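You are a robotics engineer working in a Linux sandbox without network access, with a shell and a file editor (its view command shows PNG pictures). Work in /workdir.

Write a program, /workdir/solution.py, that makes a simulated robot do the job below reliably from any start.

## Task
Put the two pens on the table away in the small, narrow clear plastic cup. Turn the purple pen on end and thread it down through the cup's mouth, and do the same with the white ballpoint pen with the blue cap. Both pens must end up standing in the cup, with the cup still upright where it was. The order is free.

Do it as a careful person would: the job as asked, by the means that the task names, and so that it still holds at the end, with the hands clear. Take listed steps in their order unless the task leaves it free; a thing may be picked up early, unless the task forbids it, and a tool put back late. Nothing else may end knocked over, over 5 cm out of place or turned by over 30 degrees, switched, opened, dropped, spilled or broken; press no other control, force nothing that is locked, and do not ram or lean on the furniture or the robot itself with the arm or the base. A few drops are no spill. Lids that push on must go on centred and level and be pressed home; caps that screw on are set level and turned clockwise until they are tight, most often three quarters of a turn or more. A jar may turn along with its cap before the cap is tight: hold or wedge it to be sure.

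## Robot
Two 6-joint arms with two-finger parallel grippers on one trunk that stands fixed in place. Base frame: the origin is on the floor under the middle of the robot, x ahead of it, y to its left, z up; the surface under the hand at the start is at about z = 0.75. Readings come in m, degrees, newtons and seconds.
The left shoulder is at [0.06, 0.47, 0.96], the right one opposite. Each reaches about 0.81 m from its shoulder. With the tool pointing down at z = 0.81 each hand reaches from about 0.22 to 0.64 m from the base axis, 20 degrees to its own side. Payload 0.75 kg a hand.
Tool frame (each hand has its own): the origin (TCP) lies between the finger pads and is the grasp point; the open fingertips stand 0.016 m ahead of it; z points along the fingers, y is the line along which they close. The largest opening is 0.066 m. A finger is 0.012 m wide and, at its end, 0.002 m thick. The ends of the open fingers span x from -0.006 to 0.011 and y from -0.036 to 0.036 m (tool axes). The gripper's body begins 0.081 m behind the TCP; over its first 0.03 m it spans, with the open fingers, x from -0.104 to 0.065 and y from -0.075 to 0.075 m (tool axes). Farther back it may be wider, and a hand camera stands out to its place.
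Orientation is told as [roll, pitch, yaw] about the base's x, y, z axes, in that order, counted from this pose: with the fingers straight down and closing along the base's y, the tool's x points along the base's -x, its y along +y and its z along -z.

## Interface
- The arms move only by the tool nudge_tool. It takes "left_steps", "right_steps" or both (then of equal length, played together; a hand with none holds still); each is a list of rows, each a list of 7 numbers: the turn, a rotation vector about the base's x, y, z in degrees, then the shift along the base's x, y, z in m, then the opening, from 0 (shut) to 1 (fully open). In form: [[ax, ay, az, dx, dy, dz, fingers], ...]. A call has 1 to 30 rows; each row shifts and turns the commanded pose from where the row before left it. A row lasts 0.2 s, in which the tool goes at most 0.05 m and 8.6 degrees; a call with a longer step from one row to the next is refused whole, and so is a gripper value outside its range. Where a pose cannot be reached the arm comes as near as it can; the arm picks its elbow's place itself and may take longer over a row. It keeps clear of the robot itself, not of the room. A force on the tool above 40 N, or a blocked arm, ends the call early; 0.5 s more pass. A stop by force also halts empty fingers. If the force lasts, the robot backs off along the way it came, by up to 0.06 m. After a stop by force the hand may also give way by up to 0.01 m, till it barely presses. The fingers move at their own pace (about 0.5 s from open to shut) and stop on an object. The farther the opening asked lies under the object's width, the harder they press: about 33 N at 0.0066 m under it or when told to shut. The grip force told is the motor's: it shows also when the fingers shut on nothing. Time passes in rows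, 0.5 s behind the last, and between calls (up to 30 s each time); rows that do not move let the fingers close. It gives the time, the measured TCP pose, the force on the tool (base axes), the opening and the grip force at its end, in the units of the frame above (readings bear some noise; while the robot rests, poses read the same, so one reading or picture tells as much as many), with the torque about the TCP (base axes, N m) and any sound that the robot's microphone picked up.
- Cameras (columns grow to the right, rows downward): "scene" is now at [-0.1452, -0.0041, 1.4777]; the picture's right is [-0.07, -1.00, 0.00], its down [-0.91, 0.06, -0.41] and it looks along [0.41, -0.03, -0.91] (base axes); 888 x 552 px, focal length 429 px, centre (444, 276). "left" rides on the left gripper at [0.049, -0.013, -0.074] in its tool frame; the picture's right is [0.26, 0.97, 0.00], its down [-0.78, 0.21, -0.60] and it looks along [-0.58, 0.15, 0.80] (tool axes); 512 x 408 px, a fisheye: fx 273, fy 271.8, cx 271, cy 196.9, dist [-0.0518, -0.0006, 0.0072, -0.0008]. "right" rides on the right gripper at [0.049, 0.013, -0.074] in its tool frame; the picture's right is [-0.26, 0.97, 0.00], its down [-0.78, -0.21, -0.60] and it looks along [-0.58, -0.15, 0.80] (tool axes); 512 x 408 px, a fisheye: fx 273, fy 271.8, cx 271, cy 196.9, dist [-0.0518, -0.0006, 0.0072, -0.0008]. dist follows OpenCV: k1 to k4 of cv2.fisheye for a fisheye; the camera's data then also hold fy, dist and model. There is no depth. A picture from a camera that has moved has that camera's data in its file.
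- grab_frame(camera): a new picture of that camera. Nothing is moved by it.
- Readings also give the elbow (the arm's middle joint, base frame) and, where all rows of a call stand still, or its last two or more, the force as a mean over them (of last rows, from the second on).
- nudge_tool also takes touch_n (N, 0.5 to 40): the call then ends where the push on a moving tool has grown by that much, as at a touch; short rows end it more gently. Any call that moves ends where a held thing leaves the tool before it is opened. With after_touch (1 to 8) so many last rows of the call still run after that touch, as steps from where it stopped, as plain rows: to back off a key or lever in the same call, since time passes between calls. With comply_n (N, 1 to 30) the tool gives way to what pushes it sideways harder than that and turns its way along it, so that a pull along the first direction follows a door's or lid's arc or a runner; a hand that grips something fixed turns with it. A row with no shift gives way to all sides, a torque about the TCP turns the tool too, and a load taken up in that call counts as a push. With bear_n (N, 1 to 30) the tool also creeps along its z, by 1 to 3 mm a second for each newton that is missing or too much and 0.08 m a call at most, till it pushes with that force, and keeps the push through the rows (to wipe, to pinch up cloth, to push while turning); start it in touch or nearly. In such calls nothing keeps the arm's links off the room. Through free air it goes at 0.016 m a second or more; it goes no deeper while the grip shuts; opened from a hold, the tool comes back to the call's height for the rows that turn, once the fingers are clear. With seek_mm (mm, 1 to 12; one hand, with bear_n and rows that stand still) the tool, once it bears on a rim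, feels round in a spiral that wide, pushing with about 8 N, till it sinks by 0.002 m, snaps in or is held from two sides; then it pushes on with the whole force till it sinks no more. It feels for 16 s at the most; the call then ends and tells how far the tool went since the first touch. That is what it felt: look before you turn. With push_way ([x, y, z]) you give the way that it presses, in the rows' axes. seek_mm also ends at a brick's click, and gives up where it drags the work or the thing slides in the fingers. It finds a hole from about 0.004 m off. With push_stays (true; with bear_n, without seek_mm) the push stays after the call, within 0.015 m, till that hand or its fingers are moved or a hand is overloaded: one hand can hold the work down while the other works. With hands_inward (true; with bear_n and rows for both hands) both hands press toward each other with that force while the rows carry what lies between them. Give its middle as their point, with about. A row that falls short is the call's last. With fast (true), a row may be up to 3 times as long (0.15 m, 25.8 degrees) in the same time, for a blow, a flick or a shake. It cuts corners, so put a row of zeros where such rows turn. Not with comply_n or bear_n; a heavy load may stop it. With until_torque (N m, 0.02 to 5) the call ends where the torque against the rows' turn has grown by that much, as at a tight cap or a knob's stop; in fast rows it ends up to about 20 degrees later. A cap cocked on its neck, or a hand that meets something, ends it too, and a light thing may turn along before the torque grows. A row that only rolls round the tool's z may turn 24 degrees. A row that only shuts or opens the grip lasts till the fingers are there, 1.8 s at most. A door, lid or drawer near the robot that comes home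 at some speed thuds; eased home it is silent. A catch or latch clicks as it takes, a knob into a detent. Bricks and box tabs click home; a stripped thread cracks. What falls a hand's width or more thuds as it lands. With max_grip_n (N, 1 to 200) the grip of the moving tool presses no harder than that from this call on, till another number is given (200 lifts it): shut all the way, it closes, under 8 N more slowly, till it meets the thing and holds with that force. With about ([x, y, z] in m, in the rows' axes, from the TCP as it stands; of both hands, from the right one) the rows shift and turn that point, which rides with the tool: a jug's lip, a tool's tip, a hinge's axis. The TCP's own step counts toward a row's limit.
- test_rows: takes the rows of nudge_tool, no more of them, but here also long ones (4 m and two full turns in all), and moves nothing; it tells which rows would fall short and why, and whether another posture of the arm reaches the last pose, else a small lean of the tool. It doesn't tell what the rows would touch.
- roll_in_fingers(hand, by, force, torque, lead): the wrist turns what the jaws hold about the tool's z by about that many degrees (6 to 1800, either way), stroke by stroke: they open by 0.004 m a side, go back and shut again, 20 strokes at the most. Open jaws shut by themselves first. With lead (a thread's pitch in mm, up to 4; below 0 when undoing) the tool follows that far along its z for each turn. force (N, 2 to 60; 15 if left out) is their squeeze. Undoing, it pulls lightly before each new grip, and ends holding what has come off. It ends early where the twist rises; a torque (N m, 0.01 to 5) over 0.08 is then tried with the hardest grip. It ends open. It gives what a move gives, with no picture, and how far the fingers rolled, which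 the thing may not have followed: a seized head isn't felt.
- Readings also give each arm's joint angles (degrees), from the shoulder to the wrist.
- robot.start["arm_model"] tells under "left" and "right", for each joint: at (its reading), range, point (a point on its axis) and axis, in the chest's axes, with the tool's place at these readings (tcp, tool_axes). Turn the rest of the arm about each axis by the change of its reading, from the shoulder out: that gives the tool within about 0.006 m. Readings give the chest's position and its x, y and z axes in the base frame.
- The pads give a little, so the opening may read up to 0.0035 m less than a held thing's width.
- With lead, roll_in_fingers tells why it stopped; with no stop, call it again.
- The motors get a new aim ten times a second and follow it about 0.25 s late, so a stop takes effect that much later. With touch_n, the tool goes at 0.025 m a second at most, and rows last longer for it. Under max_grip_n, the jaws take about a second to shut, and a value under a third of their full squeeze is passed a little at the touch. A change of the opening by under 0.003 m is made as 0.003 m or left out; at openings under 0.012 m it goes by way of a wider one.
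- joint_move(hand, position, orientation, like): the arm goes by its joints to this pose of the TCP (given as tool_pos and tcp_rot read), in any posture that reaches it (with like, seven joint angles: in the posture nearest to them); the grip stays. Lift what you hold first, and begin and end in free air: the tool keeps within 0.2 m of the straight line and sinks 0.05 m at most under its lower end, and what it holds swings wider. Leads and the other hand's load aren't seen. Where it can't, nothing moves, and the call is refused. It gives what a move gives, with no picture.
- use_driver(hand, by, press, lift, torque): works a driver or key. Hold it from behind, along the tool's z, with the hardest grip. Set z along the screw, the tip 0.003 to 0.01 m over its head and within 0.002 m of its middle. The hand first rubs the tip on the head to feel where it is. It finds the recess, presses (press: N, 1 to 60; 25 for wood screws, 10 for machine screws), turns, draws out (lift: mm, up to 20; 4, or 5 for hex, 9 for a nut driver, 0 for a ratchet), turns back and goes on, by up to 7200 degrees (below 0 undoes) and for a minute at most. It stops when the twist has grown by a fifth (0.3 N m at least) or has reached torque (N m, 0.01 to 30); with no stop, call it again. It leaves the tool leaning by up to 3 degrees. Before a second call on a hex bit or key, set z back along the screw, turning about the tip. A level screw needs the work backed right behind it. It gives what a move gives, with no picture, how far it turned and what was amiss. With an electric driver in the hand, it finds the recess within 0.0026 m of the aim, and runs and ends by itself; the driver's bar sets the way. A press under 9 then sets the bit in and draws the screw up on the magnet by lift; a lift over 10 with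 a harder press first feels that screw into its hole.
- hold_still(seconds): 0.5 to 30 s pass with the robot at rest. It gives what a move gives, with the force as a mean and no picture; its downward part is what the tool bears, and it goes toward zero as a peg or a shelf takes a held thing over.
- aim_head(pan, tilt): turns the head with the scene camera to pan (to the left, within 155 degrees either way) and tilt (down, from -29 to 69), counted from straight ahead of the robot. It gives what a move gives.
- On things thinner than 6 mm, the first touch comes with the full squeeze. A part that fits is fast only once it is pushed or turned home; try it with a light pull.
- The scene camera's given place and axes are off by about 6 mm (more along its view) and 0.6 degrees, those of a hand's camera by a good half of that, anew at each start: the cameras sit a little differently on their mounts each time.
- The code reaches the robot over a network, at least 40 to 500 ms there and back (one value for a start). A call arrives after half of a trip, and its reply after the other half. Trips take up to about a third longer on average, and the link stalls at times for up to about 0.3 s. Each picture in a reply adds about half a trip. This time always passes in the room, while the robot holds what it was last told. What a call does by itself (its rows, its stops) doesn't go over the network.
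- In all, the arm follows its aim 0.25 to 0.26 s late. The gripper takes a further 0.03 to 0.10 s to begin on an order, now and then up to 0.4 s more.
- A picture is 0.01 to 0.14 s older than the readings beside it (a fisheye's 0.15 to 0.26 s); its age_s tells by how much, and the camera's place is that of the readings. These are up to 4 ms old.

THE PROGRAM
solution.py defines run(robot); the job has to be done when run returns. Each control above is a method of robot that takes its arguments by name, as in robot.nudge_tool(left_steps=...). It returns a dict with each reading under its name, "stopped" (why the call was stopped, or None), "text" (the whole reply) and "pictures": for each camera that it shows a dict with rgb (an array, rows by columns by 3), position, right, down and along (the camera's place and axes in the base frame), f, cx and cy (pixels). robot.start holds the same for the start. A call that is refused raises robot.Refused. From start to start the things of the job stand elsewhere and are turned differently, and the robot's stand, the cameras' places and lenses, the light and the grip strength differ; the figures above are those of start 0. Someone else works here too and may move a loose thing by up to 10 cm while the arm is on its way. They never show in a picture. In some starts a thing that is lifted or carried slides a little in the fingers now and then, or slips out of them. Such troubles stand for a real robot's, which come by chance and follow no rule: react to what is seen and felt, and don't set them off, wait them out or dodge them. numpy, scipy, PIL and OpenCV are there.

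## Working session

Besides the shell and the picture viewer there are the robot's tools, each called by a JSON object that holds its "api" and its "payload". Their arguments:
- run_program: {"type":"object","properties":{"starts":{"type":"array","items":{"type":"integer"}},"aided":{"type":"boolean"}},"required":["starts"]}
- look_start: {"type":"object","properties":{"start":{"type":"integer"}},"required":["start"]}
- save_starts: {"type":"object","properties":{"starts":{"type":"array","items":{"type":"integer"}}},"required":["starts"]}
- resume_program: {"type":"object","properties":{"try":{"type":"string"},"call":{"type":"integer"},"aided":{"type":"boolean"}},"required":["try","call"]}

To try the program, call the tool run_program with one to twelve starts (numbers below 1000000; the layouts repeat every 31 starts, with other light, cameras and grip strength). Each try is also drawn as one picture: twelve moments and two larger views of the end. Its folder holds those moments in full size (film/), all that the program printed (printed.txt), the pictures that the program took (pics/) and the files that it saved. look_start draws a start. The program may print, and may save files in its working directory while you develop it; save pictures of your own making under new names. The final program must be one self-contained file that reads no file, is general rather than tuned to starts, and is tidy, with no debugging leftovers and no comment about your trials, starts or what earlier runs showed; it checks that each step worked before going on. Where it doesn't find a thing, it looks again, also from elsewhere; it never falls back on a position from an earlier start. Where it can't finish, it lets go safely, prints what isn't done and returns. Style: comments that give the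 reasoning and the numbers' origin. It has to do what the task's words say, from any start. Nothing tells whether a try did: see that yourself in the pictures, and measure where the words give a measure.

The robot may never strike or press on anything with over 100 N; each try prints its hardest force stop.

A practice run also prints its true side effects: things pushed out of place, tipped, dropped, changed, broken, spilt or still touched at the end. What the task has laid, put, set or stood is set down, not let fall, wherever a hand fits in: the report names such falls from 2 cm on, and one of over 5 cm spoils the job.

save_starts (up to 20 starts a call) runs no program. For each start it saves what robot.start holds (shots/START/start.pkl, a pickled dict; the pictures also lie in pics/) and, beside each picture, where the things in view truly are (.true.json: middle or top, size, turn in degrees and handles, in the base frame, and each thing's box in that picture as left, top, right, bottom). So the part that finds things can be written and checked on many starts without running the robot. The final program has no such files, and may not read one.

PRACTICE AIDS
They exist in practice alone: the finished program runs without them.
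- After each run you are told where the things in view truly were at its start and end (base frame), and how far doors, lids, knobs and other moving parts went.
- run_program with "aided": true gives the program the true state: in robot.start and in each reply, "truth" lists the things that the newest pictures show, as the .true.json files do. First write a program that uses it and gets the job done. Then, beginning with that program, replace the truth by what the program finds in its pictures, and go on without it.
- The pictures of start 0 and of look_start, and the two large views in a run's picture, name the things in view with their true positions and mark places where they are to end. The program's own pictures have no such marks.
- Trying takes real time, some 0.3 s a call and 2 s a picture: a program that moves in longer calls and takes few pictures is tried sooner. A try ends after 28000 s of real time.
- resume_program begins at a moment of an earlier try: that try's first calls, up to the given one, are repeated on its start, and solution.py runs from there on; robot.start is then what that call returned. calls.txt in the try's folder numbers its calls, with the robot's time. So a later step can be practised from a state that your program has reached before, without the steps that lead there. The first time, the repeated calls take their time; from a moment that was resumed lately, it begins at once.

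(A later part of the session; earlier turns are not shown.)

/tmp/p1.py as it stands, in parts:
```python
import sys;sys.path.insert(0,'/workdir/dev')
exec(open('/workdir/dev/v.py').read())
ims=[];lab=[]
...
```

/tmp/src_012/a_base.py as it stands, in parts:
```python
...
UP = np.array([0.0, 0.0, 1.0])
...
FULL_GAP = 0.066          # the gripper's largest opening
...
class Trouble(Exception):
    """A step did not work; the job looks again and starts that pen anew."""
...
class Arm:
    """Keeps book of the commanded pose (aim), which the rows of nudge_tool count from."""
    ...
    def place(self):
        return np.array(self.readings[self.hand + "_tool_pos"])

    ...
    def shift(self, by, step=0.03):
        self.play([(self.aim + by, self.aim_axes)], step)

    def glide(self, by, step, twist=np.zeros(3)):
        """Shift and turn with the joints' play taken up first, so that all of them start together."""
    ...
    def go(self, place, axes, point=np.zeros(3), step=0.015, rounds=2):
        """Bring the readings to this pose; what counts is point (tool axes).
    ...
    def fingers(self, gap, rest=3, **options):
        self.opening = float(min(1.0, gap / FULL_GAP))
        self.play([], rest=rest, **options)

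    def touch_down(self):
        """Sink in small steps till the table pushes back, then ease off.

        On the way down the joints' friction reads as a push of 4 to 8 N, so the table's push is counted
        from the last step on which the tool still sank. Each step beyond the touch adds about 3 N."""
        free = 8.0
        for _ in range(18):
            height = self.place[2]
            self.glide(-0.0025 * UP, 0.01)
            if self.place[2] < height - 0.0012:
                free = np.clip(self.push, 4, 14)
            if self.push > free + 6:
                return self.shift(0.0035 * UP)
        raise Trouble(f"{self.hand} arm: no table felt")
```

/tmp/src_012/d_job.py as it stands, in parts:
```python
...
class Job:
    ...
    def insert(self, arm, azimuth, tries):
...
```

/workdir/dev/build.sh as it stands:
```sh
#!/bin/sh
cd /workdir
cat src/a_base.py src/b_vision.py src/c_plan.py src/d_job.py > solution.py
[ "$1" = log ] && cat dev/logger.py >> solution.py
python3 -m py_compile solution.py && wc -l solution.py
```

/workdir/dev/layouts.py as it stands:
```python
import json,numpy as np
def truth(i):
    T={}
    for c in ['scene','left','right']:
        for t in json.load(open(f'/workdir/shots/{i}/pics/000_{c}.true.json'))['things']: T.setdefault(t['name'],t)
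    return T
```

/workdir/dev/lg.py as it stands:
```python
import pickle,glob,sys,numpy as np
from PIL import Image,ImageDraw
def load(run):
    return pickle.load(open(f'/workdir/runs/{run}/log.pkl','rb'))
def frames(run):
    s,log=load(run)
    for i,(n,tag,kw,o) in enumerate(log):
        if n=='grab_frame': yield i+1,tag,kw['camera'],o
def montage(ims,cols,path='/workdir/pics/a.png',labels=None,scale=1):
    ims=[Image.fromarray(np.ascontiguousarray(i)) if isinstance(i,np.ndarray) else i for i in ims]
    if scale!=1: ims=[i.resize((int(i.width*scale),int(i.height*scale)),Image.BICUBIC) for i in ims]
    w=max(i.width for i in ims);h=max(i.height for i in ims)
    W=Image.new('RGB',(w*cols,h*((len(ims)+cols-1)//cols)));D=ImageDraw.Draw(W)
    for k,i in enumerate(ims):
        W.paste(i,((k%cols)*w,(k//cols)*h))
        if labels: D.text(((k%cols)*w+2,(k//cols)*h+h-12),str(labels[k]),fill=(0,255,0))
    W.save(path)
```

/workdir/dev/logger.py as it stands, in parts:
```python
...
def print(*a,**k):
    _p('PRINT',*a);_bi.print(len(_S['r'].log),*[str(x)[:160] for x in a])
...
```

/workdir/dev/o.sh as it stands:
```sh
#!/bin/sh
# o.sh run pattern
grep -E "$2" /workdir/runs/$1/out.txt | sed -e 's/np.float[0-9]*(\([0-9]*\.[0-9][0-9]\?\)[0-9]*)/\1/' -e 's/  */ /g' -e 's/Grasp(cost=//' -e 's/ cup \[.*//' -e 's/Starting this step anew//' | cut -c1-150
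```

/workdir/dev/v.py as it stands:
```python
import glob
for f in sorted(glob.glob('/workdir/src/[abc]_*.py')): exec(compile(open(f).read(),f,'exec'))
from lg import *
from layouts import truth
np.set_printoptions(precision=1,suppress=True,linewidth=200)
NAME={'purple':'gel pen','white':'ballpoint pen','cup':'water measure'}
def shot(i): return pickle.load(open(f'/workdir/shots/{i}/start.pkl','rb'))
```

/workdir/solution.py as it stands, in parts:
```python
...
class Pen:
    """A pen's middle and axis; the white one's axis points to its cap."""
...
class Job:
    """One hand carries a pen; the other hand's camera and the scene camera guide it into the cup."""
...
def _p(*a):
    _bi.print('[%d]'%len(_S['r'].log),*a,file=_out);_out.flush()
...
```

```bash
cd /workdir && python3 - <<'E'
import sys;sys.path.insert(0,'/workdir/dev')
exec(open('/workdir/dev/v.py').read())
s,log=load('012_start120')
for i in (21,22,44,66,67,88,89,110,111,112):
    n,tag,kw,o=log[i];print(i+1,tag,{k:v for k,v in kw.items() if 'steps' not in k});print('  ',o['text'][:700].replace('\n',' | '))
E
cat /tmp/p1.py; ls runs/012_start120 runs/012_start120/film
```

```text
22 _pk2/pick/fingers {'max_grip_n': 22}
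   t: 36.2 | left_tool_pos: [0.4424, 0.1163, 0.7666] | left_tcp_rot: [0.6, 10.5, -174.8] | left_force: [-4.7, 6.2, 8.6] | left_mean force: [-4.07, 5.4, 9.1] | left_torque: [0.06, 0.15, 0.04] | left_finger_gap: 0.0092 | left_gripper_force: 20.6 | left_joint angles: [45.7, 43.7, 0.0, 81.5, -10.4, 48.1, -122.6] | left_elbow: [0.235, 0.2908, 1.136] | right_tool_pos: [0.3289, -0.4705, 1.0089] | right_tcp_rot: [0.8, 0.7, -0.1] | right_force: [3.7, 0.8, -1.2] | right_mean force: [4.46, 0.27, -0.55] | right_torque: [0.01, 0.08, 0.04] | right_finger_gap: 0.066 | right_gripper_force: 0.1 | right_joint angles: [-0.6, -15.6, 0.0, 116.4, 0.8, 80.0, -0.7] | right_elbow: [0.0372, -0.4701, 1.265] | left joints allow a turn about the tool's z of: [
23 _pk2/pick/glide {}
   t: 38.5 | left_tool_pos: [0.4421, 0.1143, 0.8467] | left_tcp_rot: [0.1, 9.7, -175.0] | left_force: [-0.7, 0.3, 0.9] | left_torque: [-0.03, -0.03, -0.01] | left_finger_gap: 0.0 | left_gripper_force: 14.8 | left_joint angles: [45.8, 36.5, 0.0, 77.6, -8.6, 60.0, -125.4] | left_elbow: [0.2177, 0.308, 1.1659] | right_tool_pos: [0.3288, -0.4705, 1.009] | right_tcp_rot: [0.8, 0.7, -0.1] | right_force: [3.7, 0.1, 1.4] | right_torque: [0.01, 0.27, 0.01] | right_finger_gap: 0.066 | right_gripper_force: 0.1 | right_joint angles: [-0.6, -15.6, 0.0, 116.4, 0.8, 80.0, -0.7] | right_elbow: [0.0372, -0.4701, 1.265] | left joints allow a turn about the tool's z of: [50.0, -300.0] | chest position: [0.0001, -0.0001, 0.96] | chest axes: [[1.0, 0.0
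45 _pk2/pick/fingers {'max_grip_n': 22}
   t: 76.3 | left_tool_pos: [0.4403, 0.1175, 0.7663] | left_tcp_rot: [0.2, 10.5, -174.2] | left_force: [0.5, -0.1, -2.3] | left_mean force: [-3.07, 3.12, 11.76] | left_torque: [-0.2, -0.17, -0.03] | left_finger_gap: 0.0152 | left_gripper_force: 0.1 | left_joint angles: [46.0, 43.6, 0.0, 81.8, -10.9, 48.5, -121.5] | left_elbow: [0.2341, 0.2902, 1.136] | right_tool_pos: [0.3287, -0.4704, 1.0089] | right_tcp_rot: [0.8, 0.6, -0.1] | right_force: [0.4, -0.1, -0.3] | right_mean force: [0.57, 0.05, -0.09] | right_torque: [0.02, 0.0, -0.04] | right_finger_gap: 0.066 | right_gripper_force: 0.0 | right_joint angles: [-0.6, -15.7, 0.0, 116.5, 0.8, 79.8, -0.7] | right_elbow: [0.036, -0.4698, 1.2651] | left joints allow a turn about the tool's 
67 _pk2/pick/touch_down/shift {}
   t: 114.8 | left_tool_pos: [0.4387, 0.1201, 0.7666] | left_tcp_rot: [0.0, 10.4, -174.8] | left_force: [-9.9, 11.0, 10.9] | left_torque: [-0.03, -0.07, 0.06] | left_finger_gap: 0.0375 | left_gripper_force: 2.9 | left_joint angles: [45.9, 43.1, 0.0, 82.6, -10.9, 48.1, -122.1] | left_elbow: [0.233, 0.2918, 1.1378] | right_tool_pos: [0.3287, -0.4703, 1.0091] | right_tcp_rot: [0.8, 0.5, -0.1] | right_force: [0.7, -0.3, -1.0] | right_torque: [0.01, -0.02, 0.04] | right_finger_gap: 0.066 | right_gripper_force: 0.0 | right_joint angles: [-0.6, -15.7, 0.0, 116.5, 0.8, 79.8, -0.7] | right_elbow: [0.036, -0.4698, 1.2651] | left joints allow a turn about the tool's z of: [50.0, -290.0] | chest position: [-0.0001, -0.0, 0.96] | chest axes: [[
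68 _pk2/pick/fingers {'max_grip_n': 22}
   t: 115.7 | left_tool_pos: [0.4402, 0.1224, 0.7666] | left_tcp_rot: [0.0, 10.4, -174.5] | left_force: [0.2, -0.3, -0.2] | left_mean force: [-9.96, 12.04, 12.34] | left_torque: [-0.4, -0.17, -0.02] | left_finger_gap: 0.0092 | left_gripper_force: 21.0 | left_joint angles: [45.5, 43.1, 0.0, 82.7, -10.9, 48.1, -122.2] | left_elbow: [0.234, 0.2931, 1.1379] | right_tool_pos: [0.3287, -0.4703, 1.0091] | right_tcp_rot: [0.8, 0.5, -0.1] | right_force: [0.0, 0.3, -0.5] | right_mean force: [0.89, 0.5, -0.19] | right_torque: [0.0, 0.01, -0.05] | right_finger_gap: 0.066 | right_gripper_force: 0.2 | right_joint angles: [-0.6, -15.7, 0.0, 116.5, 0.8, 79.8, -0.7] | right_elbow: [0.036, -0.4698, 1.2651] | left joints allow a turn about the tool's
89 _pk2/pick/touch_down/shift {}
   t: 153.1 | left_tool_pos: [0.4384, 0.1228, 0.7665] | left_tcp_rot: [0.2, 10.4, -174.7] | left_force: [-7.3, 6.6, 11.6] | left_torque: [0.11, -0.02, 0.09] | left_finger_gap: 0.0375 | left_gripper_force: 2.4 | left_joint angles: [45.7, 42.8, 0.0, 83.4, -10.9, 47.6, -122.2] | left_elbow: [0.2331, 0.2931, 1.1399] | right_tool_pos: [0.3287, -0.4703, 1.0092] | right_tcp_rot: [0.8, 0.5, -0.1] | right_force: [0.4, -0.4, 0.0] | right_torque: [-0.05, 0.0, 0.02] | right_finger_gap: 0.066 | right_gripper_force: 0.0 | right_joint angles: [-0.6, -15.8, 0.0, 116.5, 0.8, 79.8, -0.7] | right_elbow: [0.036, -0.4698, 1.2651] | left joints allow a turn about the tool's z of: [50.0, -290.0] | chest position: [-0.0002, -0.0001, 0.96] | chest axes: [[
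90 _pk2/pick/fingers {'max_grip_n': 22}
   t: 154.0 | left_tool_pos: [0.4385, 0.1237, 0.7665] | left_tcp_rot: [0.0, 10.5, -174.8] | left_force: [-3.1, 3.3, -1.6] | left_mean force: [-6.42, 6.93, 11.45] | left_torque: [-0.36, -0.19, -0.07] | left_finger_gap: 0.0244 | left_gripper_force: 0.0 | left_joint angles: [45.6, 42.7, 0.0, 83.4, -11.1, 47.7, -122.2] | left_elbow: [0.2331, 0.2931, 1.1399] | right_tool_pos: [0.3287, -0.4703, 1.0092] | right_tcp_rot: [0.8, 0.5, -0.1] | right_force: [0.4, 0.1, -0.5] | right_mean force: [0.37, 0.47, -0.07] | right_torque: [-0.03, -0.03, -0.01] | right_finger_gap: 0.066 | right_gripper_force: 0.1 | right_joint angles: [-0.6, -15.8, 0.0, 116.5, 0.8, 79.8, -0.7] | right_elbow: [0.036, -0.4698, 1.2651] | left joints allow a turn about the to
111 _pk2/pick/touch_down/shift {}
   t: 191.4 | left_tool_pos: [0.4389, 0.1255, 0.7666] | left_tcp_rot: [0.5, 10.3, -175.4] | left_force: [-4.1, 3.5, 10.5] | left_torque: [0.16, 0.15, 0.19] | left_finger_gap: 0.037 | left_gripper_force: 2.1 | left_joint angles: [45.2, 42.3, 0.0, 84.2, -10.4, 46.8, -123.6] | left_elbow: [0.2329, 0.295, 1.142] | right_tool_pos: [0.3287, -0.4703, 1.0092] | right_tcp_rot: [0.8, 0.5, -0.1] | right_force: [0.2, 1.2, -0.3] | right_torque: [-0.03, 0.0, 0.0] | right_finger_gap: 0.066 | right_gripper_force: 0.1 | right_joint angles: [-0.6, -15.8, 0.0, 116.5, 0.8, 79.8, -0.7] | right_elbow: [0.036, -0.4698, 1.2651] | left joints allow a turn about the tool's z of: [50.0, -300.0] | chest position: [-0.0001, -0.0001, 0.96] | chest axes: [[1.0, 
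112 _pk2/pick/fingers {'max_grip_n': 22}
   t: 193.5 | left_tool_pos: [0.4401, 0.1278, 0.7664] | left_tcp_rot: [0.2, 10.3, -175.3] | left_force: [-6.8, 7.4, 9.1] | left_mean force: [-6.21, 7.09, 9.18] | left_torque: [0.4, 0.27, 0.0] | left_finger_gap: 0.0092 | left_gripper_force: 20.5 | left_joint angles: [45.0, 42.3, 0.0, 84.2, -10.6, 47.0, -123.6] | left_elbow: [0.234, 0.2961, 1.1422] | right_tool_pos: [0.3287, -0.4703, 1.0092] | right_tcp_rot: [0.8, 0.5, -0.1] | right_force: [-0.5, -0.2, 0.5] | right_mean force: [0.1, 0.0, -0.01] | right_torque: [0.0, -0.04, -0.06] | right_finger_gap: 0.066 | right_gripper_force: 0.1 | right_joint angles: [-0.6, -15.8, 0.0, 116.5, 0.8, 79.8, -0.7] | right_elbow: [0.036, -0.4698, 1.2651] | left joints allow a turn about the tool's z of:
113 _pk2/pick/glide {}
   t: 195.7 | left_tool_pos: [0.4399, 0.1245, 0.8654] | left_tcp_rot: [-0.5, 9.8, -175.6] | left_force: [-0.5, 0.8, -8.4] | left_torque: [-0.24, -0.33, -0.07] | left_finger_gap: 0.0092 | left_gripper_force: 21.3 | left_joint angles: [45.3, 33.4, 0.0, 79.1, -8.8, 61.7, -126.5] | left_elbow: [0.2109, 0.3171, 1.178] | right_tool_pos: [0.3287, -0.4703, 1.0092] | right_tcp_rot: [0.8, 0.5, -0.1] | right_force: [0.1, 0.5, -0.5] | right_torque: [0.04, -0.01, 0.01] | right_finger_gap: 0.066 | right_gripper_force: 0.2 | right_joint angles: [-0.6, -15.8, 0.0, 116.5, 0.8, 79.8, -0.7] | right_elbow: [0.036, -0.4698, 1.2651] | left joints allow a turn about the tool's z of: [40.0, -300.0] | chest position: [0.0001, -0.0001, 0.96] | chest axes: [
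import sys;sys.path.insert(0,'/workdir/dev')
exec(open('/workdir/dev/v.py').read())
ims=[];lab=[]
for a in sys.argv[1:]:
    run,c=a.split(':');s,log=load(run);n,tag,kw,o=log[int(c)-1]
    ims.append(Image.fromarray(o['pictures'][kw['camera']]['rgb']).resize((512,408)));lab.append(a)
montage(ims,3,labels=lab)
runs/012_start120:
calls.txt
film
film.png
log.pkl
out.txt
pics
printed.txt
solution.py

runs/012_start120/film:
00_0s.png
01_29s.png
02_58s.png
03_82s.png
04_109s.png
05_145s.png
06_186s.png
07_223s.png
08_281s.png
09_293s.png
10_306s.png
11_337s.png
```

View /workdir/runs/012_start120/film.png

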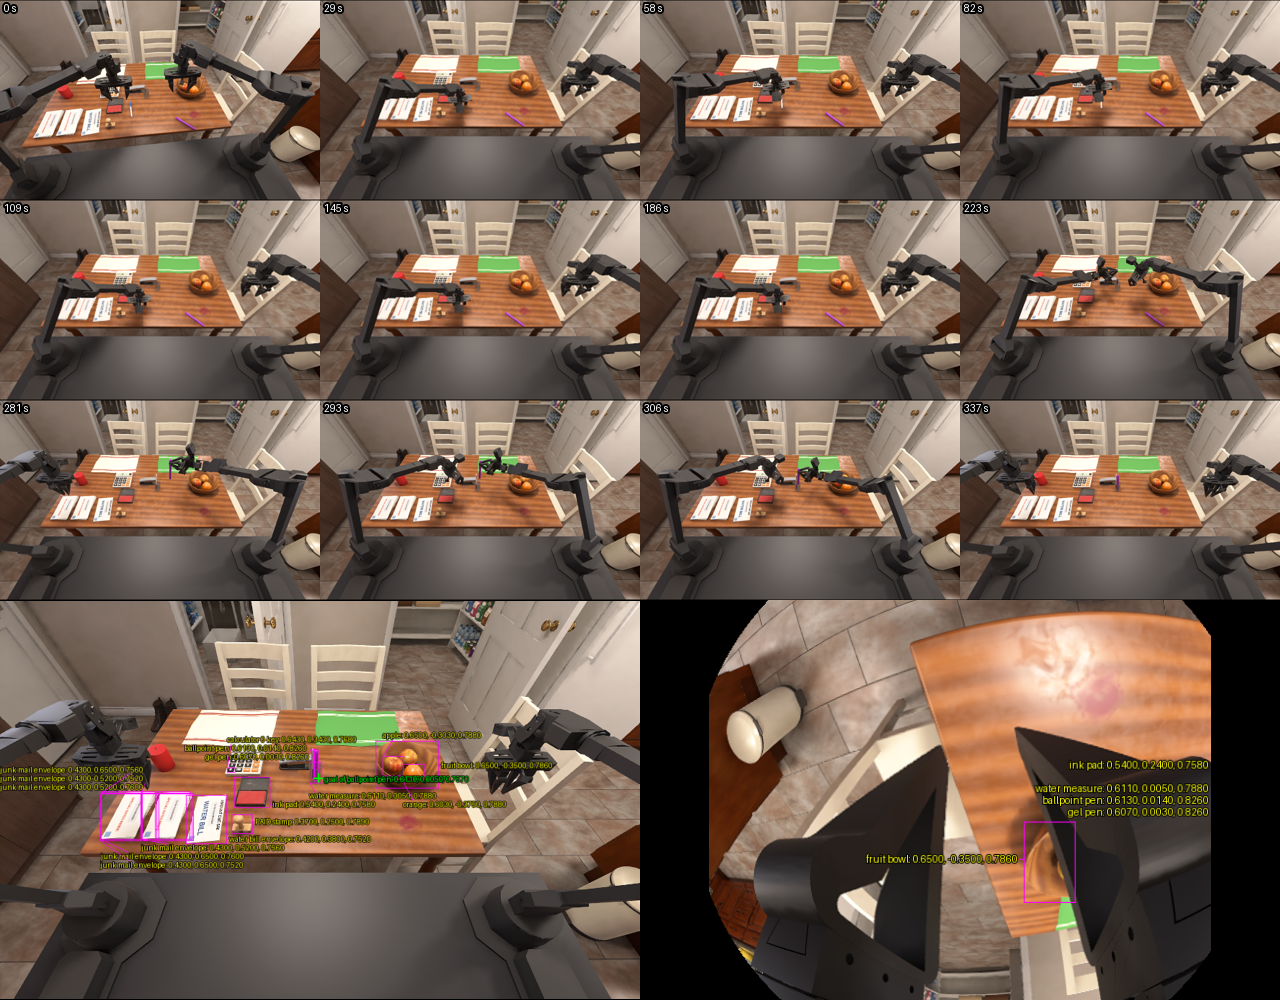

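```bash
cd /workdir && cat src/a_base.py > solution.py && cat >> solution.py <<'E'


def run(robot):
    np.set_printoptions(suppress=True, precision=1, linewidth=200)
    arm = Arm(robot, "left", dict(robot.start))
    arm.opening = 0.036 / FULL_GAP
    home, axes = arm.place, arm.axes
    for rep in range(4):
        for ease in (0.0035, 0.007, 0.010, 0.013):
            try:
                free = 8.0
                for _ in range(18):
                    height = arm.place[2]
                    arm.glide(-0.0025 * UP, 0.01)
                    if arm.place[2] < height - 0.0012:
                        free = np.clip(arm.push, 4, 14)
                    if arm.push > free + 6:
                        break
                p0, f0 = arm.place, arm.push
                arm.shift(ease * UP)
                p1, f1, g1 = arm.place, arm.readings["left_force"], arm.gap
                try:
                    arm.fingers(0, rest=6, max_grip_n=22); res = "ok"
                except Trouble as t:
                    res = "STOP"
                print(ease, res, "z0 %.1f f0 %.1f" % (p0[2] * 1e3, f0), "eased", (p1 - p0) * 1e3, f1, g1, "shut", (arm.place - p0) * 1e3, arm.readings["left_force"], arm.gap)
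                arm.fingers(0.036)
                arm.glide(0.03 * UP, 0.02)
                arm.go(home, axes, step=0.01)
            except Trouble as t:
                print("trouble", str(t)[:80])
E
```

```text
(no output)
```

{"api": "resume_program", "payload": {"try": "012_start120", "call": 12}}

```text
start 120: the program ran to its end; ended at 284 s after 200 calls; force stops 1, the hardest at 40 N; side effects: none; picture: runs/013_start120/film.png
truly, at the start (base frame, m): gel pen middle [0.332, -0.24, 0.757], turned -45.0 degrees; water measure middle [0.611, 0.005, 0.788], turned -168.0 degrees; ballpoint pen middle [0.496, 0.124, 0.755], turned -83.0 degrees; PAID stamp middle [0.37, 0.25, 0.789], turned -90.0 degrees; ink pad middle [0.54, 0.24, 0.758], turned -90.0 degrees; water bill envelope middle [0.42, 0.38, 0.752], turned 96.0 degrees; calculator TOTAL key middle [0.643, 0.247, 0.768], slid to -0.0 (shut 0.0, open 0.002); stapler arm middle [0.68, 0.081, 0.791], turned to -0.0 degrees (shut 0.0, open 9.0)
truly, at the end (base frame, m): gel pen middle [0.332, -0.24, 0.757], turned -45.0 degrees; water measure middle [0.611, 0.005, 0.788], turned -168.0 degrees; ballpoint pen middle [0.497, 0.123, 0.755], turned -83.0 degrees; ink pad middle [0.54, 0.24, 0.758], turned -90.0 degrees; PAID stamp middle [0.37, 0.25, 0.789], turned -90.0 degrees; calculator TOTAL key middle [0.643, 0.247, 0.768], slid to -0.0 (shut 0.0, open 0.002); stapler middle [0.68, 0.08, 0.766], turned 90.0 degrees; stapler arm middle [0.68, 0.081, 0.791], turned to -0.0 degrees (shut 0.0, open 9.0); calculator TIMES key middle [0.643, 0.279, 0.768], slid to -0.0 (shut 0.0, open 0.002); calculator PLUS key middle [0.67, 0.247, 0.768], slid to -0.0 (shut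 0.0, open 0.002); water bill envelope middle [0.42, 0.38, 0.752], turned 96.0 degrees; calculator 00 key middle [0.643, 0.311, 0.768], slid to -0.0 (shut 0.0, open 0.002); calculator 3 key middle [0.67, 0.279, 0.768], slid to -0.0 (shut 0.0, open 0.002); calculator MINUS key middle [0.697, 0.247, 0.768], slid to -0.0 (shut 0.0, open 0.002); calculator 2 key middle [0.67, 0.311, 0.768], slid to -0.0 (shut 0.0, open 0.002); calculator 0 key middle [0.643, 0.343, 0.768], slid to -0.0 (shut 0.0, open 0.002)
truly, parts that move: calculator TOTAL key slides from 0 (shut) to 2 (open) mm: -0 at the start, -0 to -0 on the way, -0 at the end; stapler arm turns from 0 (shut) to 9 (open) degrees: -0 at the start, -0 to -0 on the way, -0 at the end; calculator 0 key slides from 0 (shut) to 2 (open) mm: -0 at the start, -0 to -0 on the way, -0 at the end; calculator 00 key slides from 0 (shut) to 2 (open) mm: -0 at the start, -0 to -0 on the way, -0 at the end; calculator 1 key slides from 0 (shut) to 2 (open) mm: -0 at the start, -0 to -0 on the way, -0 at the end; calculator TIMES key slides from 0 (shut) to 2 (open) mm: -0 at the start, -0 to -0 on the way, -0 at the end; calculator PLUS key slides from 0 (shut) to 2 (open) mm: -0 at the start, -0 to -0 on the way, -0 at the end; calculator 3 key slides from 0 (shut) to 2 (open) mm: -0 at the start, -0 to -0 on the way, -0 at the end
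0.0035 STOP z0 766.6 f0 14.2 eased [0. 0. 0.] [-7.7, 7.2, 10.0] 0.037 shut [ 1.4  2.3 -0.3] [0.6, -0.7, 0.1] 0.0092
0.007 ok z0 766.7 f0 11.3 eased [-0.1  0.2  0. ] [2.9, -2.3, 3.9] 0.0363 shut [-0.3  0.6 -0.2] [4.3, -3.7, 3.1] 0.0092
0.01 ok z0 766.7 f0 12.2 eased [-0.2  0.5  0. ] [-3.1, 3.0, 2.1] 0.0361 shut [-0.8  0.6  0.1] [0.3, -2.0, 0.8] 0.0092
0.013 ok z0 766.8 f0 12.3 eased [-0.3  0.7  0. ] [0.5, -1.2, -0.5] 0.0357 shut [-0.4  2.2  0.2] [1.8, -0.8, -0.4] 0.0092
0.0035 ok z0 766.7 f0 11.4 eased [ 0.   0.1 -0.1] [-6.3, 2.6, 8.6] 0.0373 shut [ 1.7  0.9 -0.3] [-1.1, 0.2, 5.5] 0.0092
0.007 ok z0 766.7 f0 14.1 eased [ 0.   0.2 -0.1] [1.9, -2.1, 5.9] 0.0368 shut [-0.8  0.2 -0.3] [-0.2, -1.4, 3.4] 0.0092
0.01 ok z0 766.7 f0 12.3 eased [-0.1  0.4  0. ] [0.9, -0.6, 3.1] 0.0366 shut [-0.7  0.  -0.1] [-3.0, 3.8, 1.6] 0.0092
0.013 ok z0 766.8 f0 10.8 eased [-1.4  1.6 -0.1] [-2.9, 2.7, -2.3] 0.0361 shut [-2.   2.6  0.2] [-5.5, 6.7, -0.1] 0.0092
0.0035 ok z0 766.6 f0 13.0 eased [0. 0. 0.] [-1.7, 1.8, 8.9] 0.037 shut [ 0.5  1.4 -0.3] [-0.5, 1.1, 7.9] 0.0092
0.007 ok z0 766.8 f0 14.5 eased [ 0.   0.2 -0.1] [2.6, -2.9, 7.0] 0.0373 shut [-0.1  0.4 -0.1] [-2.7, 2.9, 3.5] 0.0092
0.01 ok z0 766.7 f0 15.6 eased [-0.3  0.6  0. ] [0.3, -1.4, 1.0] 0.0359 shut [-0.5  1.3 -0.4] [3.9, -4.4, 1.8] 0.0092
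0.013 ok z0 766.9 f0 10.9 eased [-0.6  1.3  0.1] [0.8, -0.2, 0.7] 0.0359 shut [-1.2  1.8 -0.1] [5.7, -5.8, 1.1] 0.0092
0.0035 ok z0 766.7 f0 13.0 eased [0. 0. 0.] [-1.6, 1.4, 8.7] 0.037 shut [ 0.3 -0.1 -0.1] [1.5, -1.6, 5.0] 0.0092
0.007 ok z0 766.6 f0 13.0 eased [0. 0. 0.] [-0.3, 0.4, 7.1] 0.0373 shut [ 0.   0.3 -0.1] [-3.1, 1.4, 3.1] 0.0092
0.01 ok z0 766.8 f0 11.6 eased [-0.2  0.5  0. ] [-3.4, 3.1, 0.4] 0.0361 shut [-0.1  0.7 -0.5] [7.3, -8.0, 3.2] 0.0092
0.013 ok z0 766.9 f0 13.9 eased [-0.3  0.7  0. ] [-1.9, 1.4, -0.9] 0.0361 shut [-1.4  0.9 -0.3] [-3.1, 3.1, -0.1] 0.0092
```

```bash
cd /workdir && python3 - <<'E'
s=open('src/a_base.py').read()
old=s[s.index("    def touch_down(self):"):]
new='''    def touch_down(self):
        """Sink in small steps till the table pushes back, then take the load off the fingertips.

        On the way down the joints' friction reads as a push of 4 to 8 N, so the table's push is counted
        from the last step on which the tool still sank. Each step beyond the touch adds about 3 N."""
        free = 8.0
        for _ in range(18):
            height = self.place[2]
            self.glide(-0.0025 * UP, 0.01)
            if self.place[2] < height - 0.0012:
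                free = np.clip(self.push, 4, 14)
            if self.push > free + 6:
                break
        else:
            raise Trouble(f"{self.hand} arm: no table felt")
        # Fingers that bear on the table catch on it as they shut. Friction keeps them down till the push reads -6 N.
        for _ in range(5):
            self.shift(0.003 * UP)
            if self.push < 4:
                break
'''
open('src/a_base.py','w').write(s.replace(old,new))
E
dev/build.sh log; for r in 115 116 118 122 123 100 104 110 119 97 113; do echo == $r; dev/o.sh 012_start$r "pick|PRINT|STOP|second|thread|anchor|gap" | cut -c1-125; done
```

```text
1278 solution.py
== 115
[4] pick white [396.2 58.9] 0.97, hand='right', end=1, slant=18)
[22] gap 0.0092
[26] anchor 0.74 [-22.3 8.6 0.2] [ 3.3 -2.2 -3.6]
[44] thread white tip [ 1.1 0.5 60.6] lean [-0.3 1.2] dtip [2. 0.5 0.5] [[48, 75], [45, 84]]
[58] pick purple [ 395.2 -167.6] 0.20, hand='right', end=1, slant=10)
[75] gap 0.0156
[79] anchor 0.67 [-22.3 8.8 2.4] [ 3.6 -2. -3.6]
[81] second [-3. -4.4] [-3. -1.7 9.5] [ 0. -2.3] az 66
[99] thread purple tip [-3.6 -2.6 60.5] lean [-0. -2.8] dtip [0.2 1.6 1.5] [[138], [135]]
[114] PRINT The purple pen stands in the cup.
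[114] PRINT The white pen stands in the cup.
== 116
[4] pick purple [ 515.4 -188.7] 1.06, hand='right', end=-1, slant=10)
[22] gap 0.0154
[26] anchor 0.45 [ 1.2 -10.5 -2.3] [ 0.2 0.7 -0.9]
[44] thread purple tip [-0.2 -0.5 60.1] lean [ 0.1 -1.6] dtip [-0.5 -0.1 0.8] [[141], [141]]
[58] pick white [468.4 -9.5] 1.79, hand='left', end=-1, slant=10)
[77] gap 0.0092
[82] anchor 0.59 [ -5.7 -11.8 2.9] [-0.5 1.4 -0.7]
[84] second [-0. 10.4] [-0. 7.7 9.5] [0. 2.3] az -87
[101] thread white tip [-3.1 9.7 58.3] lean [0.8 2.3] dtip [-2.5 -0.2 -0.2] [[51, 0], [45, 87]]
[116] PRINT The purple pen stands in the cup.
[116] PRINT The white pen stands in the cup.
== 118
[4] pick white [369.7 130.3] 0.88, hand='left', end=1, slant=18)
[20] gap 0.009
[24] anchor 0.08 [ 5.8 -4.1 0.2] [-1. -1.1 -2.1]
[26] anchor 0.58 [-16.5 -20.1 -11.3] [ 3.1 -1.1 3.1]
[42] thread white tip [ 0.2 -0.2 60.1] lean [-0.1 1.6] dtip [-0.4 -0.5 0.7] [[45, 27], [45, 93]]
[56] pick purple [300.4 -74.4] 0.28, hand='right', end=1, slant=10)
[73] gap 0.0154
[77] anchor 0.81 [-21. -3.6 7.6] [ 3.6 -0.8 -5. ]
[79] second [-0. -7.4] [-0. -4.7 9.5] [ 0. -2.3] az 71
[95] thread purple tip [-2.4 -6.6 59.5] lean [ 0.2 -1.9] dtip [-1.3 -0.6 0.3] [[138], [141]]
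[110] PRINT The purple pen stands in the cup.
[110] PRINT The white pen stands in the cup.
== 122
[4] pick white [364.7 102. ] 0.72, hand='left', end=-1, slant=10)
[19] gap 0.0094
[23] anchor 0.65 [ 16.7 -13.1 1.3] [ 4.2 3.3 -6.2]
[41] thread white tip [-1. -1.1 59.5] lean [0.6 1.6] dtip [-0.9 -0.1 -2.3] [[42, 57], [36, 60]]
[55] pick purple [ 441.4 -268.8] 1.15, hand='right', end=1, slant=10)
[71] gap 0.0155
[75] anchor 0.70 [ 16.8 -11.6 0.5] [ 0.7 -1.7 0.8]
[77] second [-1.2 -5.9] [ 4. -3.2 9.5] [-4.6 -2.3] az 54
[94] thread purple tip [ 2. -7.5 60.5] lean [-5.2 -1.1] dtip [ 2.1 -2.4 -1.6] [[135], [129]]
[110] PRINT The purple pen stands in the cup.
[110] PRINT The white pen stands in the cup.
== 123
[4] pick white [472.7 127.6] 0.68, hand='left', end=1, slant=18)
[21] gap 0.0092
[25] anchor 0.39 [-4.4 -3.8 6.1] [-1.6 -0.4 0.5]
[27] anchor 0.38 [-3.4 -7.7 1.8] [-1.3 0.3 0.4]
[29] anchor 0.60 [-6. -4.6 4.1] [-0. -0.9 0.1]
[50] thread white tip [-0.8 0. 59.8] lean [0.1 1.5] dtip [-0.5 0.1 -0.7] [[45, 78], [42, 99]]
[64] pick purple [ 331.7 -263. ] 0.73, hand='right', end=1, slant=18)
[80] gap 0.0155
[84] anchor 0.50 [ 0.5 -1.2 6.4] [ 2.7 1. -0. ]
[86] second [-1.5 -5.9] [-1.5 -3.2 9.5] [ 0. -2.3] az 96
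[103] thread purple tip [-4.2 -5.8 60.8] lean [ 0.5 -2.3] dtip [-2.6 -0.5 1.1] [[144], [147]]
[118] PRINT The purple pen stands in the cup.
[118] PRINT The white pen stands in the cup.
== 100
[4] pick white [372. 183.9] 0.15, hand='left', end=1, slant=10)
[20] gap 0.0092
[25] anchor 0.69 [-17. -2.2 -4.9] [-2.4 -3.4 3.3]
[43] thread white tip [ 0.9 0.7 61.3] lean [ 1.3 -0.5] dtip [-0.1 -0.1 -0.7] [[45, 51], [39, 84]]
[57] pick purple [366.4 10.1] 0.05, hand='left', end=1, slant=10)
[74] gap 0.0157
[79] anchor 0.68 [-19.7 -4.9 -6.8] [-1.9 -3.8 3.3]
[81] second [-1.5 4.5] [-1.5 4.5 9.5] [0. 0.] az -71
[99] thread purple tip [ 1.3 5.3 61.4] lean [-0.2 0. ] dtip [ 1.1 0.2 -1.1] [[132], [138]]
[114] PRINT The purple pen stands in the cup.
[114] PRINT The white pen stands in the cup.
== 104
[4] pick white [452.6 66.2] 0.58, hand='left', end=-1, slant=10)
[22] gap 0.0092
[26] anchor 0.70 [-20.9 -15.8 -0.9] [ 1. -1.2 1.3]
[48] thread white tip [ 1.5 0.1 57.6] lean [0.1 1.3] dtip [ 1.7 0.5 -2.2] [[48, 75], [42, 87]]
[62] pick purple [ 369. -293.5] 0.20, hand='right', end=1, slant=10)
[78] gap 0.0155
[82] anchor 0.75 [-8.5 5.9 -0.5] [-2.3 2. -0.8]
[84] second [-1.5 -4.4] [-1.5 -1.7 9.5] [ 0. -2.3] az 67
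[100] thread purple tip [-0.5 -3.4 60.7] lean [-0.9 -1.9] dtip [ 1. -0.2 -0.4] [[135], [141]]
[115] PRINT The purple pen stands in the cup.
[115] PRINT The white pen stands in the cup.
== 110
[4] pick white [317.7 37.8] 0.85, hand='right', end=-1, slant=10)
[22] gap 0.0089
[26] anchor 0.66 [-2.3 8.7 5.4] [-2.6 0.1 1.1]
[44] thread white tip [ 2. -1.5 60.3] lean [-0.6 1.8] dtip [ 2.6 0. -0. ] [[45, 87], [42, 87]]
[58] pick purple [ 378.5 -226.7] 0.06, hand='right', end=-1, slant=10)
[75] gap 0.0155
[79] anchor 0.70 [-2.7 12.4 1.4] [-4. 0.3 1.7]
[81] second [-1.5 -4.4] [-1.5 -1.7 9.5] [ 0. -2.3] az 84
[98] thread purple tip [-2. -4.1 58.6] lean [ 0. -2.3] dtip [ 0.1 0.2 -0.6] [[135], [135]]
[113] PRINT The purple pen stands in the cup.
[113] PRINT The white pen stands in the cup.
== 119
[4] pick white [323.9 165.4] 1.14, hand='left', end=1, slant=5)
[21] gap 0.0092
[25] anchor 0.69 [ 4.7 2.6 -5. ] [-0.2 1.1 -0.8]
[43] thread white tip [-1.9 -0.7 60.9] lean [0.8 1.5] dtip [-0.6 -0.3 0.6] [[45, 45], [45, 96]]
[57] pick purple [ 419.2 -124.7] 0.41, hand='right', end=-1, slant=10)
[73] gap 0.0155
[78] anchor 0.57 [ 3.9 -6.1 4. ] [0.5 1. 0.1]
[80] second [-0.1 -5.9] [-2.8 -3.2 9.5] [ 2.3 -2.3] az 98
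[97] thread purple tip [-3.8 -5.8 60.1] lean [ 3.4 -2.8] dtip [-2.4 0.3 2.1] [[138], [144]]
[112] PRINT The purple pen stands in the cup.
[112] PRINT The white pen stands in the cup.
== 97
[4] pick white [563.8 192.4] 0.60, hand='left', end=1, slant=10)
[22] gap 0.0091
[27] anchor 0.52 [ 7.6 12.2 -8.3] [-0.5 0.5 0.5]
[44] thread white tip [-4.3 -1.7 59.7] lean [2.4 2. ] dtip [-1.6 -0.9 1.5] [[45, 63], [45, 84]]
[58] pick purple [ 358.2 -133.7] 0.49, hand='right', end=-1, slant=5)
[76] gap 0.0156
[80] anchor 0.74 [-1. -3. -0.5] [ 2.8 -1.2 -0.8]
[82] second [-1.5 -5.9] [-1.5 -3.2 9.5] [ 0. -2.3] az 79
[100] thread purple tip [-2.9 -3.3 60.8] lean [ 0.8 -2.4] dtip [-1.9 1. -0.2] [[144], [141]]
[115] PRINT The purple pen stands in the cup.
[115] PRINT The white pen stands in the cup.
== 113
[4] pick white [542.6 217.7] 1.44, hand='left', end=-1, slant=10)
[23] gap 0.0093
[27] anchor 0.64 [2.8 7.8 2.1] [-0.5 -0.3 0.7]
[45] thread white tip [-3.1 -2. 59. ] lean [2.1 2.8] dtip [-0.4 -0.9 -0. ] [[51, 81], [33, 87]]
[59] pick purple [531.4 -74.7] 1.93, hand='right', end=-1, slant=28)
[75] gap 0.0155
[79] anchor 0.66 [-10.2 22.5 1.4] [-0.8 0.5 2. ]
[81] second [-3. -4.4] [-3. -1.7 9.5] [ 0. -2.3] az 73
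[98] thread purple tip [-5. -2. 60.8] lean [-0.5 -2.9] dtip [-0.9 1.5 0.9] [[141], [135]]
[113] PRINT The purple pen stands in the cup.
[113] PRINT The white pen stands in the cup.
```

```bash
cd /workdir && dev/o.sh 012_start122 "find_standing|see_held|second|thread" && cat > dev/stress_abc.py <<'E'

# test only: stale positions, a blind scene camera, and a hand that cannot reach the cup
_C=collections.Counter()
_fl,_fc,_bring,_choose=find_lying,find_cup,Job.bring,Job.choose
def find_lying(view,kind,cup):
    if kind=='purple' and view.lens.get('model')!='fisheye' and _C['choose']>=1 and _C['blind']<2 and _S['j'].seen_in:
        _C['blind']+=1;_p('TEST scene blind');return None
    o=_fl(view,kind,cup)
    if view.lens.get('model')=='fisheye': _p('hand find',kind,o and o.middle[:2]*1e3)
    return o
def find_cup(view,middle,span):
    c,s=_fc(view,middle,span)
    if _C['cupblind']==0: _C['cupblind']=1;_p('TEST cup blind');return c+[.1,0,0],.3
    return c,s
def _ch(s,pens):
    pen,g=_choose(s,pens);_C['choose']+=1
    if _C['choose']==1: pen=Pen(pen.kind,pen.middle+0.06*np.cross(UP,pen.axis)*np.sign(np.cross(UP,pen.axis)@(pen.middle-s.cup)),pen.axis);_p('TEST stale pen')
    return pen,g
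Job.choose=_ch
def _br(s,arm,tries):
    _C['bring']+=1
    if _C['bring']==1: _p('TEST lay down');return None
    if _C['bring']==2: s.cup=s.cup+[-.05,-.06,0];_p('TEST stale cup')
    return _bring(s,arm,tries)
Job.bring=_br
E
dev/build.sh log && cat dev/stress_abc.py >> solution.py
```

```text
[26] see_held white tip [ 7.5 19.5 182.3] lean [ 0.7 -1. ] dtip [23.1 -6.2 2.9] [[48, 54], [39, 87]]
[31] see_held white tip [ -6.8 9.2 125.3] lean [0.1 1.5] dtip [ 0.7 -0.7 -2.3] [[48, 24], [42, 66]]
[35] see_held white tip [-2.3 -1.4 92.3] lean [1.3 1.7] dtip [-4.1 -1.4 -1.6] [[45, 24], [39, 60]]
[41] thread white tip [-1. -1.1 59.5] lean [0.6 1.6] dtip [-0.9 -0.1 -2.3] [[42, 57], [36, 60]]
[53] find_standing white tip [1.4 8. 3.5] lean [-0.2 -0.6] dtip [1.4 8. 0. ] [[51, 72], [54, 84]]
[53] find_standing white tip [-21.7 -2.4 3.5] lean [21.1 9.3] dtip [-21.7 -2.4 -0. ] [[0, 60], [0, 84]]
[77] find_standing white tip [-1.4 7.3 3.5] lean [ 0.9 -0.2] dtip [-1.4 7.3 0. ] [[54, 69], [54, 69]]
[77] find_standing white tip [ 7.2 -0.1 3.5] lean [-7. 6.6] dtip [ 7.2 -0.1 -0. ] [[0, 51], [0, 96]]
[77] second [-1.2 -5.9] [ 4. -3.2 9.5] [-4.6 -2.3] az 54
[80] see_held purple tip [ 28.6 -46.4 186.4] lean [ 1.1 -8. ] dtip [ 31.2 -11.3 4.1] [[132], [138]]
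[85] see_held purple tip [ -3.6 -21.7 115.7] lean [-4. -1.3] dtip [ 0.7 -3.8 -10.7] [[129], [129]]
[88] see_held purple tip [-3.5 -5.6 91.9] lean [-4.3 -1.3] dtip [-0.3 0.4 -1.7] [[132], [129]]
[94] thread purple tip [ 2. -7.5 60.5] lean [-5.2 -1.1] dtip [ 2.1 -2.4 -1.6] [[135], [129]]
[107] find_standing white tip [0.2 7.1 3.5] lean [-0.1 0.1] dtip [0.2 7.1 0. ] [[51, 72], [54, 75]]
[107] find_standing white tip [0. 0. 3.5] lean [-0. -0.] dtip [ 0. 0. -0.] []
[107] find_standing purple tip [ 6.2 -6.8 3.5] lean [-0. 0.5] dtip [ 6.2 -6.8 0. ] [[144]]
1278 solution.py
```

{"api": "run_program", "payload": {"starts": [6,9,13], "aided": true}}

```text
start 6: the program ran to its end; ended at 435 s after 207 calls; force stops 0; side effects: none; picture: runs/014_start6/film.png
truly, at the start (base frame, m): gel pen middle [0.479, -0.088, 0.757], turned -78.0 degrees; water measure middle [0.591, 0.002, 0.788], turned -32.0 degrees; ballpoint pen middle [0.35, 0.033, 0.755], turned 51.0 degrees; PAID stamp middle [0.37, 0.25, 0.789], turned -90.0 degrees; orange middle [0.603, -0.375, 0.788]; ink pad middle [0.54, 0.24, 0.758], turned -90.0 degrees; apple middle [0.65, -0.303, 0.788], turned 90.0 degrees
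truly, at the end (base frame, m): gel pen middle [0.59, 0.0, 0.826], turned 147.0 degrees; water measure middle [0.591, 0.002, 0.788], turned -32.0 degrees; ballpoint pen middle [0.597, 0.011, 0.826], turned -179.0 degrees; junk mail envelope middle [0.43, 0.52, 0.76], turned 94.0 degrees; junk mail envelope middle [0.43, 0.52, 0.756], turned 91.0 degrees; junk mail envelope middle [0.43, 0.52, 0.752], turned 88.0 degrees; water bill envelope middle [0.42, 0.38, 0.752], turned 96.0 degrees; PAID stamp middle [0.37, 0.25, 0.789], turned -90.0 degrees; junk mail envelope middle [0.43, 0.65, 0.76], turned 94.0 degrees; junk mail envelope middle [0.43, 0.65, 0.756], turned 91.0 degrees; junk mail envelope middle [0.43, 0.65, 0.752], turned 88.0 degrees; orange middle [0.603, -0.375, 0.788]; ink pad middle [0.54, 0.24, 0.758], turned -90.0 degrees; calculator 0 key middle [0.643, 0.343, 0.768], slid to -0.0 (shut 0.0, open 0.002); fruit bowl middle [0.65, -0.35, 0.786], turned 90.0 degrees; apple middle [0.65, -0.303, 0.788], turned 90.0 degrees
truly, parts that move: calculator 0 key slides from 0 (shut) to 2 (open) mm: -0 at the start, -0 to -0 on the way, -0 at the end; calculator 00 key slides from 0 (shut) to 2 (open) mm: -0 at the start, -0 to -0 on the way, -0 at the end; calculator 1 key slides from 0 (shut) to 2 (open) mm: -0 at the start, -0 to -0 on the way, -0 at the end; calculator TOTAL key slides from 0 (shut) to 2 (open) mm: -0 at the start, -0 to -0 on the way, -0 at the end; stapler arm turns from 0 (shut) to 9 (open) degrees: -0 at the start, -0 to -0 on the way, -0 at the end; calculator TIMES key slides from 0 (shut) to 2 (open) mm: -0 at the start, -0 to -0 on the way, -0 at the end; calculator PLUS key slides from 0 (shut) to 2 (open) mm: -0 at the start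, -0 to -0 on the way, -0 at the end; calculator 3 key slides from 0 (shut) to 2 (open) mm: -0 at the start, -0 to -0 on the way, -0 at the end
16 Starting this step anew: no upright cup is to be seen
20 Starting this step anew: the white pen is not seen where it lay
43 Starting this step anew: left arm: the pen has slipped out
207 The purple pen stands in the cup.
207 The white pen stands in the cup.

start 9: the program ran to its end; ended at 310 s after 175 calls; force stops 0; side effects: none; picture: runs/014_start9/film.png
truly, at the start (base frame, m): gel pen middle [0.559, -0.208, 0.757], turned 40.0 degrees; water measure middle [0.579, 0.028, 0.788], turned 176.0 degrees; ballpoint pen middle [0.426, 0.24, 0.755], turned 51.0 degrees; PAID stamp middle [0.47, 0.35, 0.789], turned -90.0 degrees; ink pad middle [0.64, 0.34, 0.758], turned -90.0 degrees
truly, at the end (base frame, m): gel pen middle [0.577, 0.025, 0.826], turned -29.0 degrees; water measure middle [0.579, 0.028, 0.788], turned 176.0 degrees; ballpoint pen middle [0.585, 0.036, 0.826], turned 18.0 degrees; PAID stamp middle [0.47, 0.35, 0.789], turned -90.0 degrees; water bill envelope middle [0.52, 0.48, 0.752], turned 96.0 degrees; junk mail envelope middle [0.53, 0.62, 0.76], turned 94.0 degrees; junk mail envelope middle [0.53, 0.62, 0.756], turned 91.0 degrees; junk mail envelope middle [0.53, 0.62, 0.752], turned 88.0 degrees; ink pad middle [0.64, 0.34, 0.758], turned -90.0 degrees; junk mail envelope middle [0.53, 0.75, 0.76], turned 94.0 degrees; junk mail envelope middle [0.53, 0.75, 0.756], turned 91.0 degrees; junk mail envelope middle [0.53, 0.75, 0.752], turned 88.0 degrees
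truly, parts that move: stapler arm turns from 0 (shut) to 9 (open) degrees: -0 at the start, -0 to -0 on the way, -0 at the end; calculator TOTAL key slides from 0 (shut) to 2 (open) mm: -0 at the start, -0 to -0 on the way, -0 at the end; calculator TIMES key slides from 0 (shut) to 2 (open) mm: -0 at the start, -0 to -0 on the way, -0 at the end; calculator PLUS key slides from 0 (shut) to 2 (open) mm: -0 at the start, -0 to -0 on the way, -0 at the end; calculator 00 key slides from 0 (shut) to 2 (open) mm: -0 at the start, -0 to -0 on the way, -0 at the end; calculator 3 key slides from 0 (shut) to 2 (open) mm: -0 at the start, -0 to -0 on the way, -0 at the end; calculator MINUS key slides from 0 (shut) to 2 (open) mm: -0 at the start, -0 to -0 on the way, -0 at the end; calculator 0 key slides from 0 (shut) to 2 (open) mm: -0 at the start, -0 to -0 on the way, -0 at the end
13 Starting this step anew: the purple pen is not seen where it lay
175 The purple pen stands in the cup.
175 The white pen stands in the cup.

start 13: the program ran to its end; ended at 348 s after 207 calls; force stops 0; side effects: none; picture: runs/014_start13/film.png
truly, at the start (base frame, m): gel pen middle [0.348, -0.048, 0.757], turned -157.0 degrees; water measure middle [0.532, -0.05, 0.788], turned 48.0 degrees; ballpoint pen middle [0.45, 0.129, 0.755], turned -76.0 degrees; PAID stamp middle [0.32, 0.3, 0.789], turned -90.0 degrees; orange middle [0.553, -0.325, 0.788]; apple middle [0.6, -0.253, 0.788], turned 90.0 degrees; ink pad middle [0.49, 0.29, 0.758], turned -90.0 degrees; fruit bowl middle [0.6, -0.3, 0.786], turned 90.0 degrees; apple middle [0.641, -0.323, 0.788], turned -170.0 degrees; water bill envelope middle [0.37, 0.43, 0.752], turned 96.0 degrees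; stapler arm middle [0.63, 0.132, 0.791], turned to -0.0 degrees (shut 0.0, open 9.0); calculator TOTAL key middle [0.593, 0.297, 0.768], slid to -0.0 (shut 0.0, open 0.002)
truly, at the end (base frame, m): gel pen middle [0.53, -0.053, 0.826], turned -26.0 degrees; water measure middle [0.532, -0.05, 0.788], turned 48.0 degrees; ballpoint pen middle [0.533, -0.04, 0.826], turned -55.0 degrees; water bill envelope middle [0.37, 0.43, 0.752], turned 96.0 degrees; junk mail envelope middle [0.38, 0.57, 0.76], turned 94.0 degrees; junk mail envelope middle [0.38, 0.57, 0.756], turned 91.0 degrees; junk mail envelope middle [0.38, 0.57, 0.752], turned 88.0 degrees; PAID stamp middle [0.32, 0.3, 0.789], turned -90.0 degrees; ink pad middle [0.49, 0.29, 0.758], turned -90.0 degrees; orange middle [0.553, -0.325, 0.788]; junk mail envelope middle [0.38, 0.7, 0.76], turned 94.0 degrees; junk mail envelope middle [0.38, 0.7, 0.756], turned 91.0 degrees; junk mail envelope middle [0.38, 0.7, 0.752], turned 88.0 degrees; calculator 0 key middle [0.593, 0.393, 0.768], slid to -0.0 (shut 0.0, open 0.002); calculator 00 key middle [0.593, 0.361, 0.768], slid to -0.0 (shut 0.0, open 0.002); calculator TIMES key middle [0.593, 0.329, 0.768], slid to -0.0 (shut 0.0, open 0.002)
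truly, parts that move: stapler arm turns from 0 (shut) to 9 (open) degrees: -0 at the start, -0 to -0 on the way, -0 at the end; calculator TOTAL key slides from 0 (shut) to 2 (open) mm: -0 at the start, -0 to -0 on the way, -0 at the end; calculator 0 key slides from 0 (shut) to 2 (open) mm: -0 at the start, -0 to -0 on the way, -0 at the end; calculator 00 key slides from 0 (shut) to 2 (open) mm: -0 at the start, -0 to -0 on the way, -0 at the end; calculator TIMES key slides from 0 (shut) to 2 (open) mm: -0 at the start, -0 to -0 on the way, -0 at the end; calculator PLUS key slides from 0 (shut) to 2 (open) mm: -0 at the start, -0 to -0 on the way, -0 at the end; calculator MINUS key slides from 0 (shut) to 2 (open) mm: -0 at the start, -0 to -0 on the way, -0 at the end; calculator 3 key slides from 0 (shut) to 2 (open) mm: -0 at the start, -0 to -0 on the way, -0 at the end
10 Starting this step anew: the white pen is not seen where it lay
34 Starting this step anew: left arm: the pen has slipped out
207 The purple pen stands in the cup.
207 The white pen stands in the cup.
```

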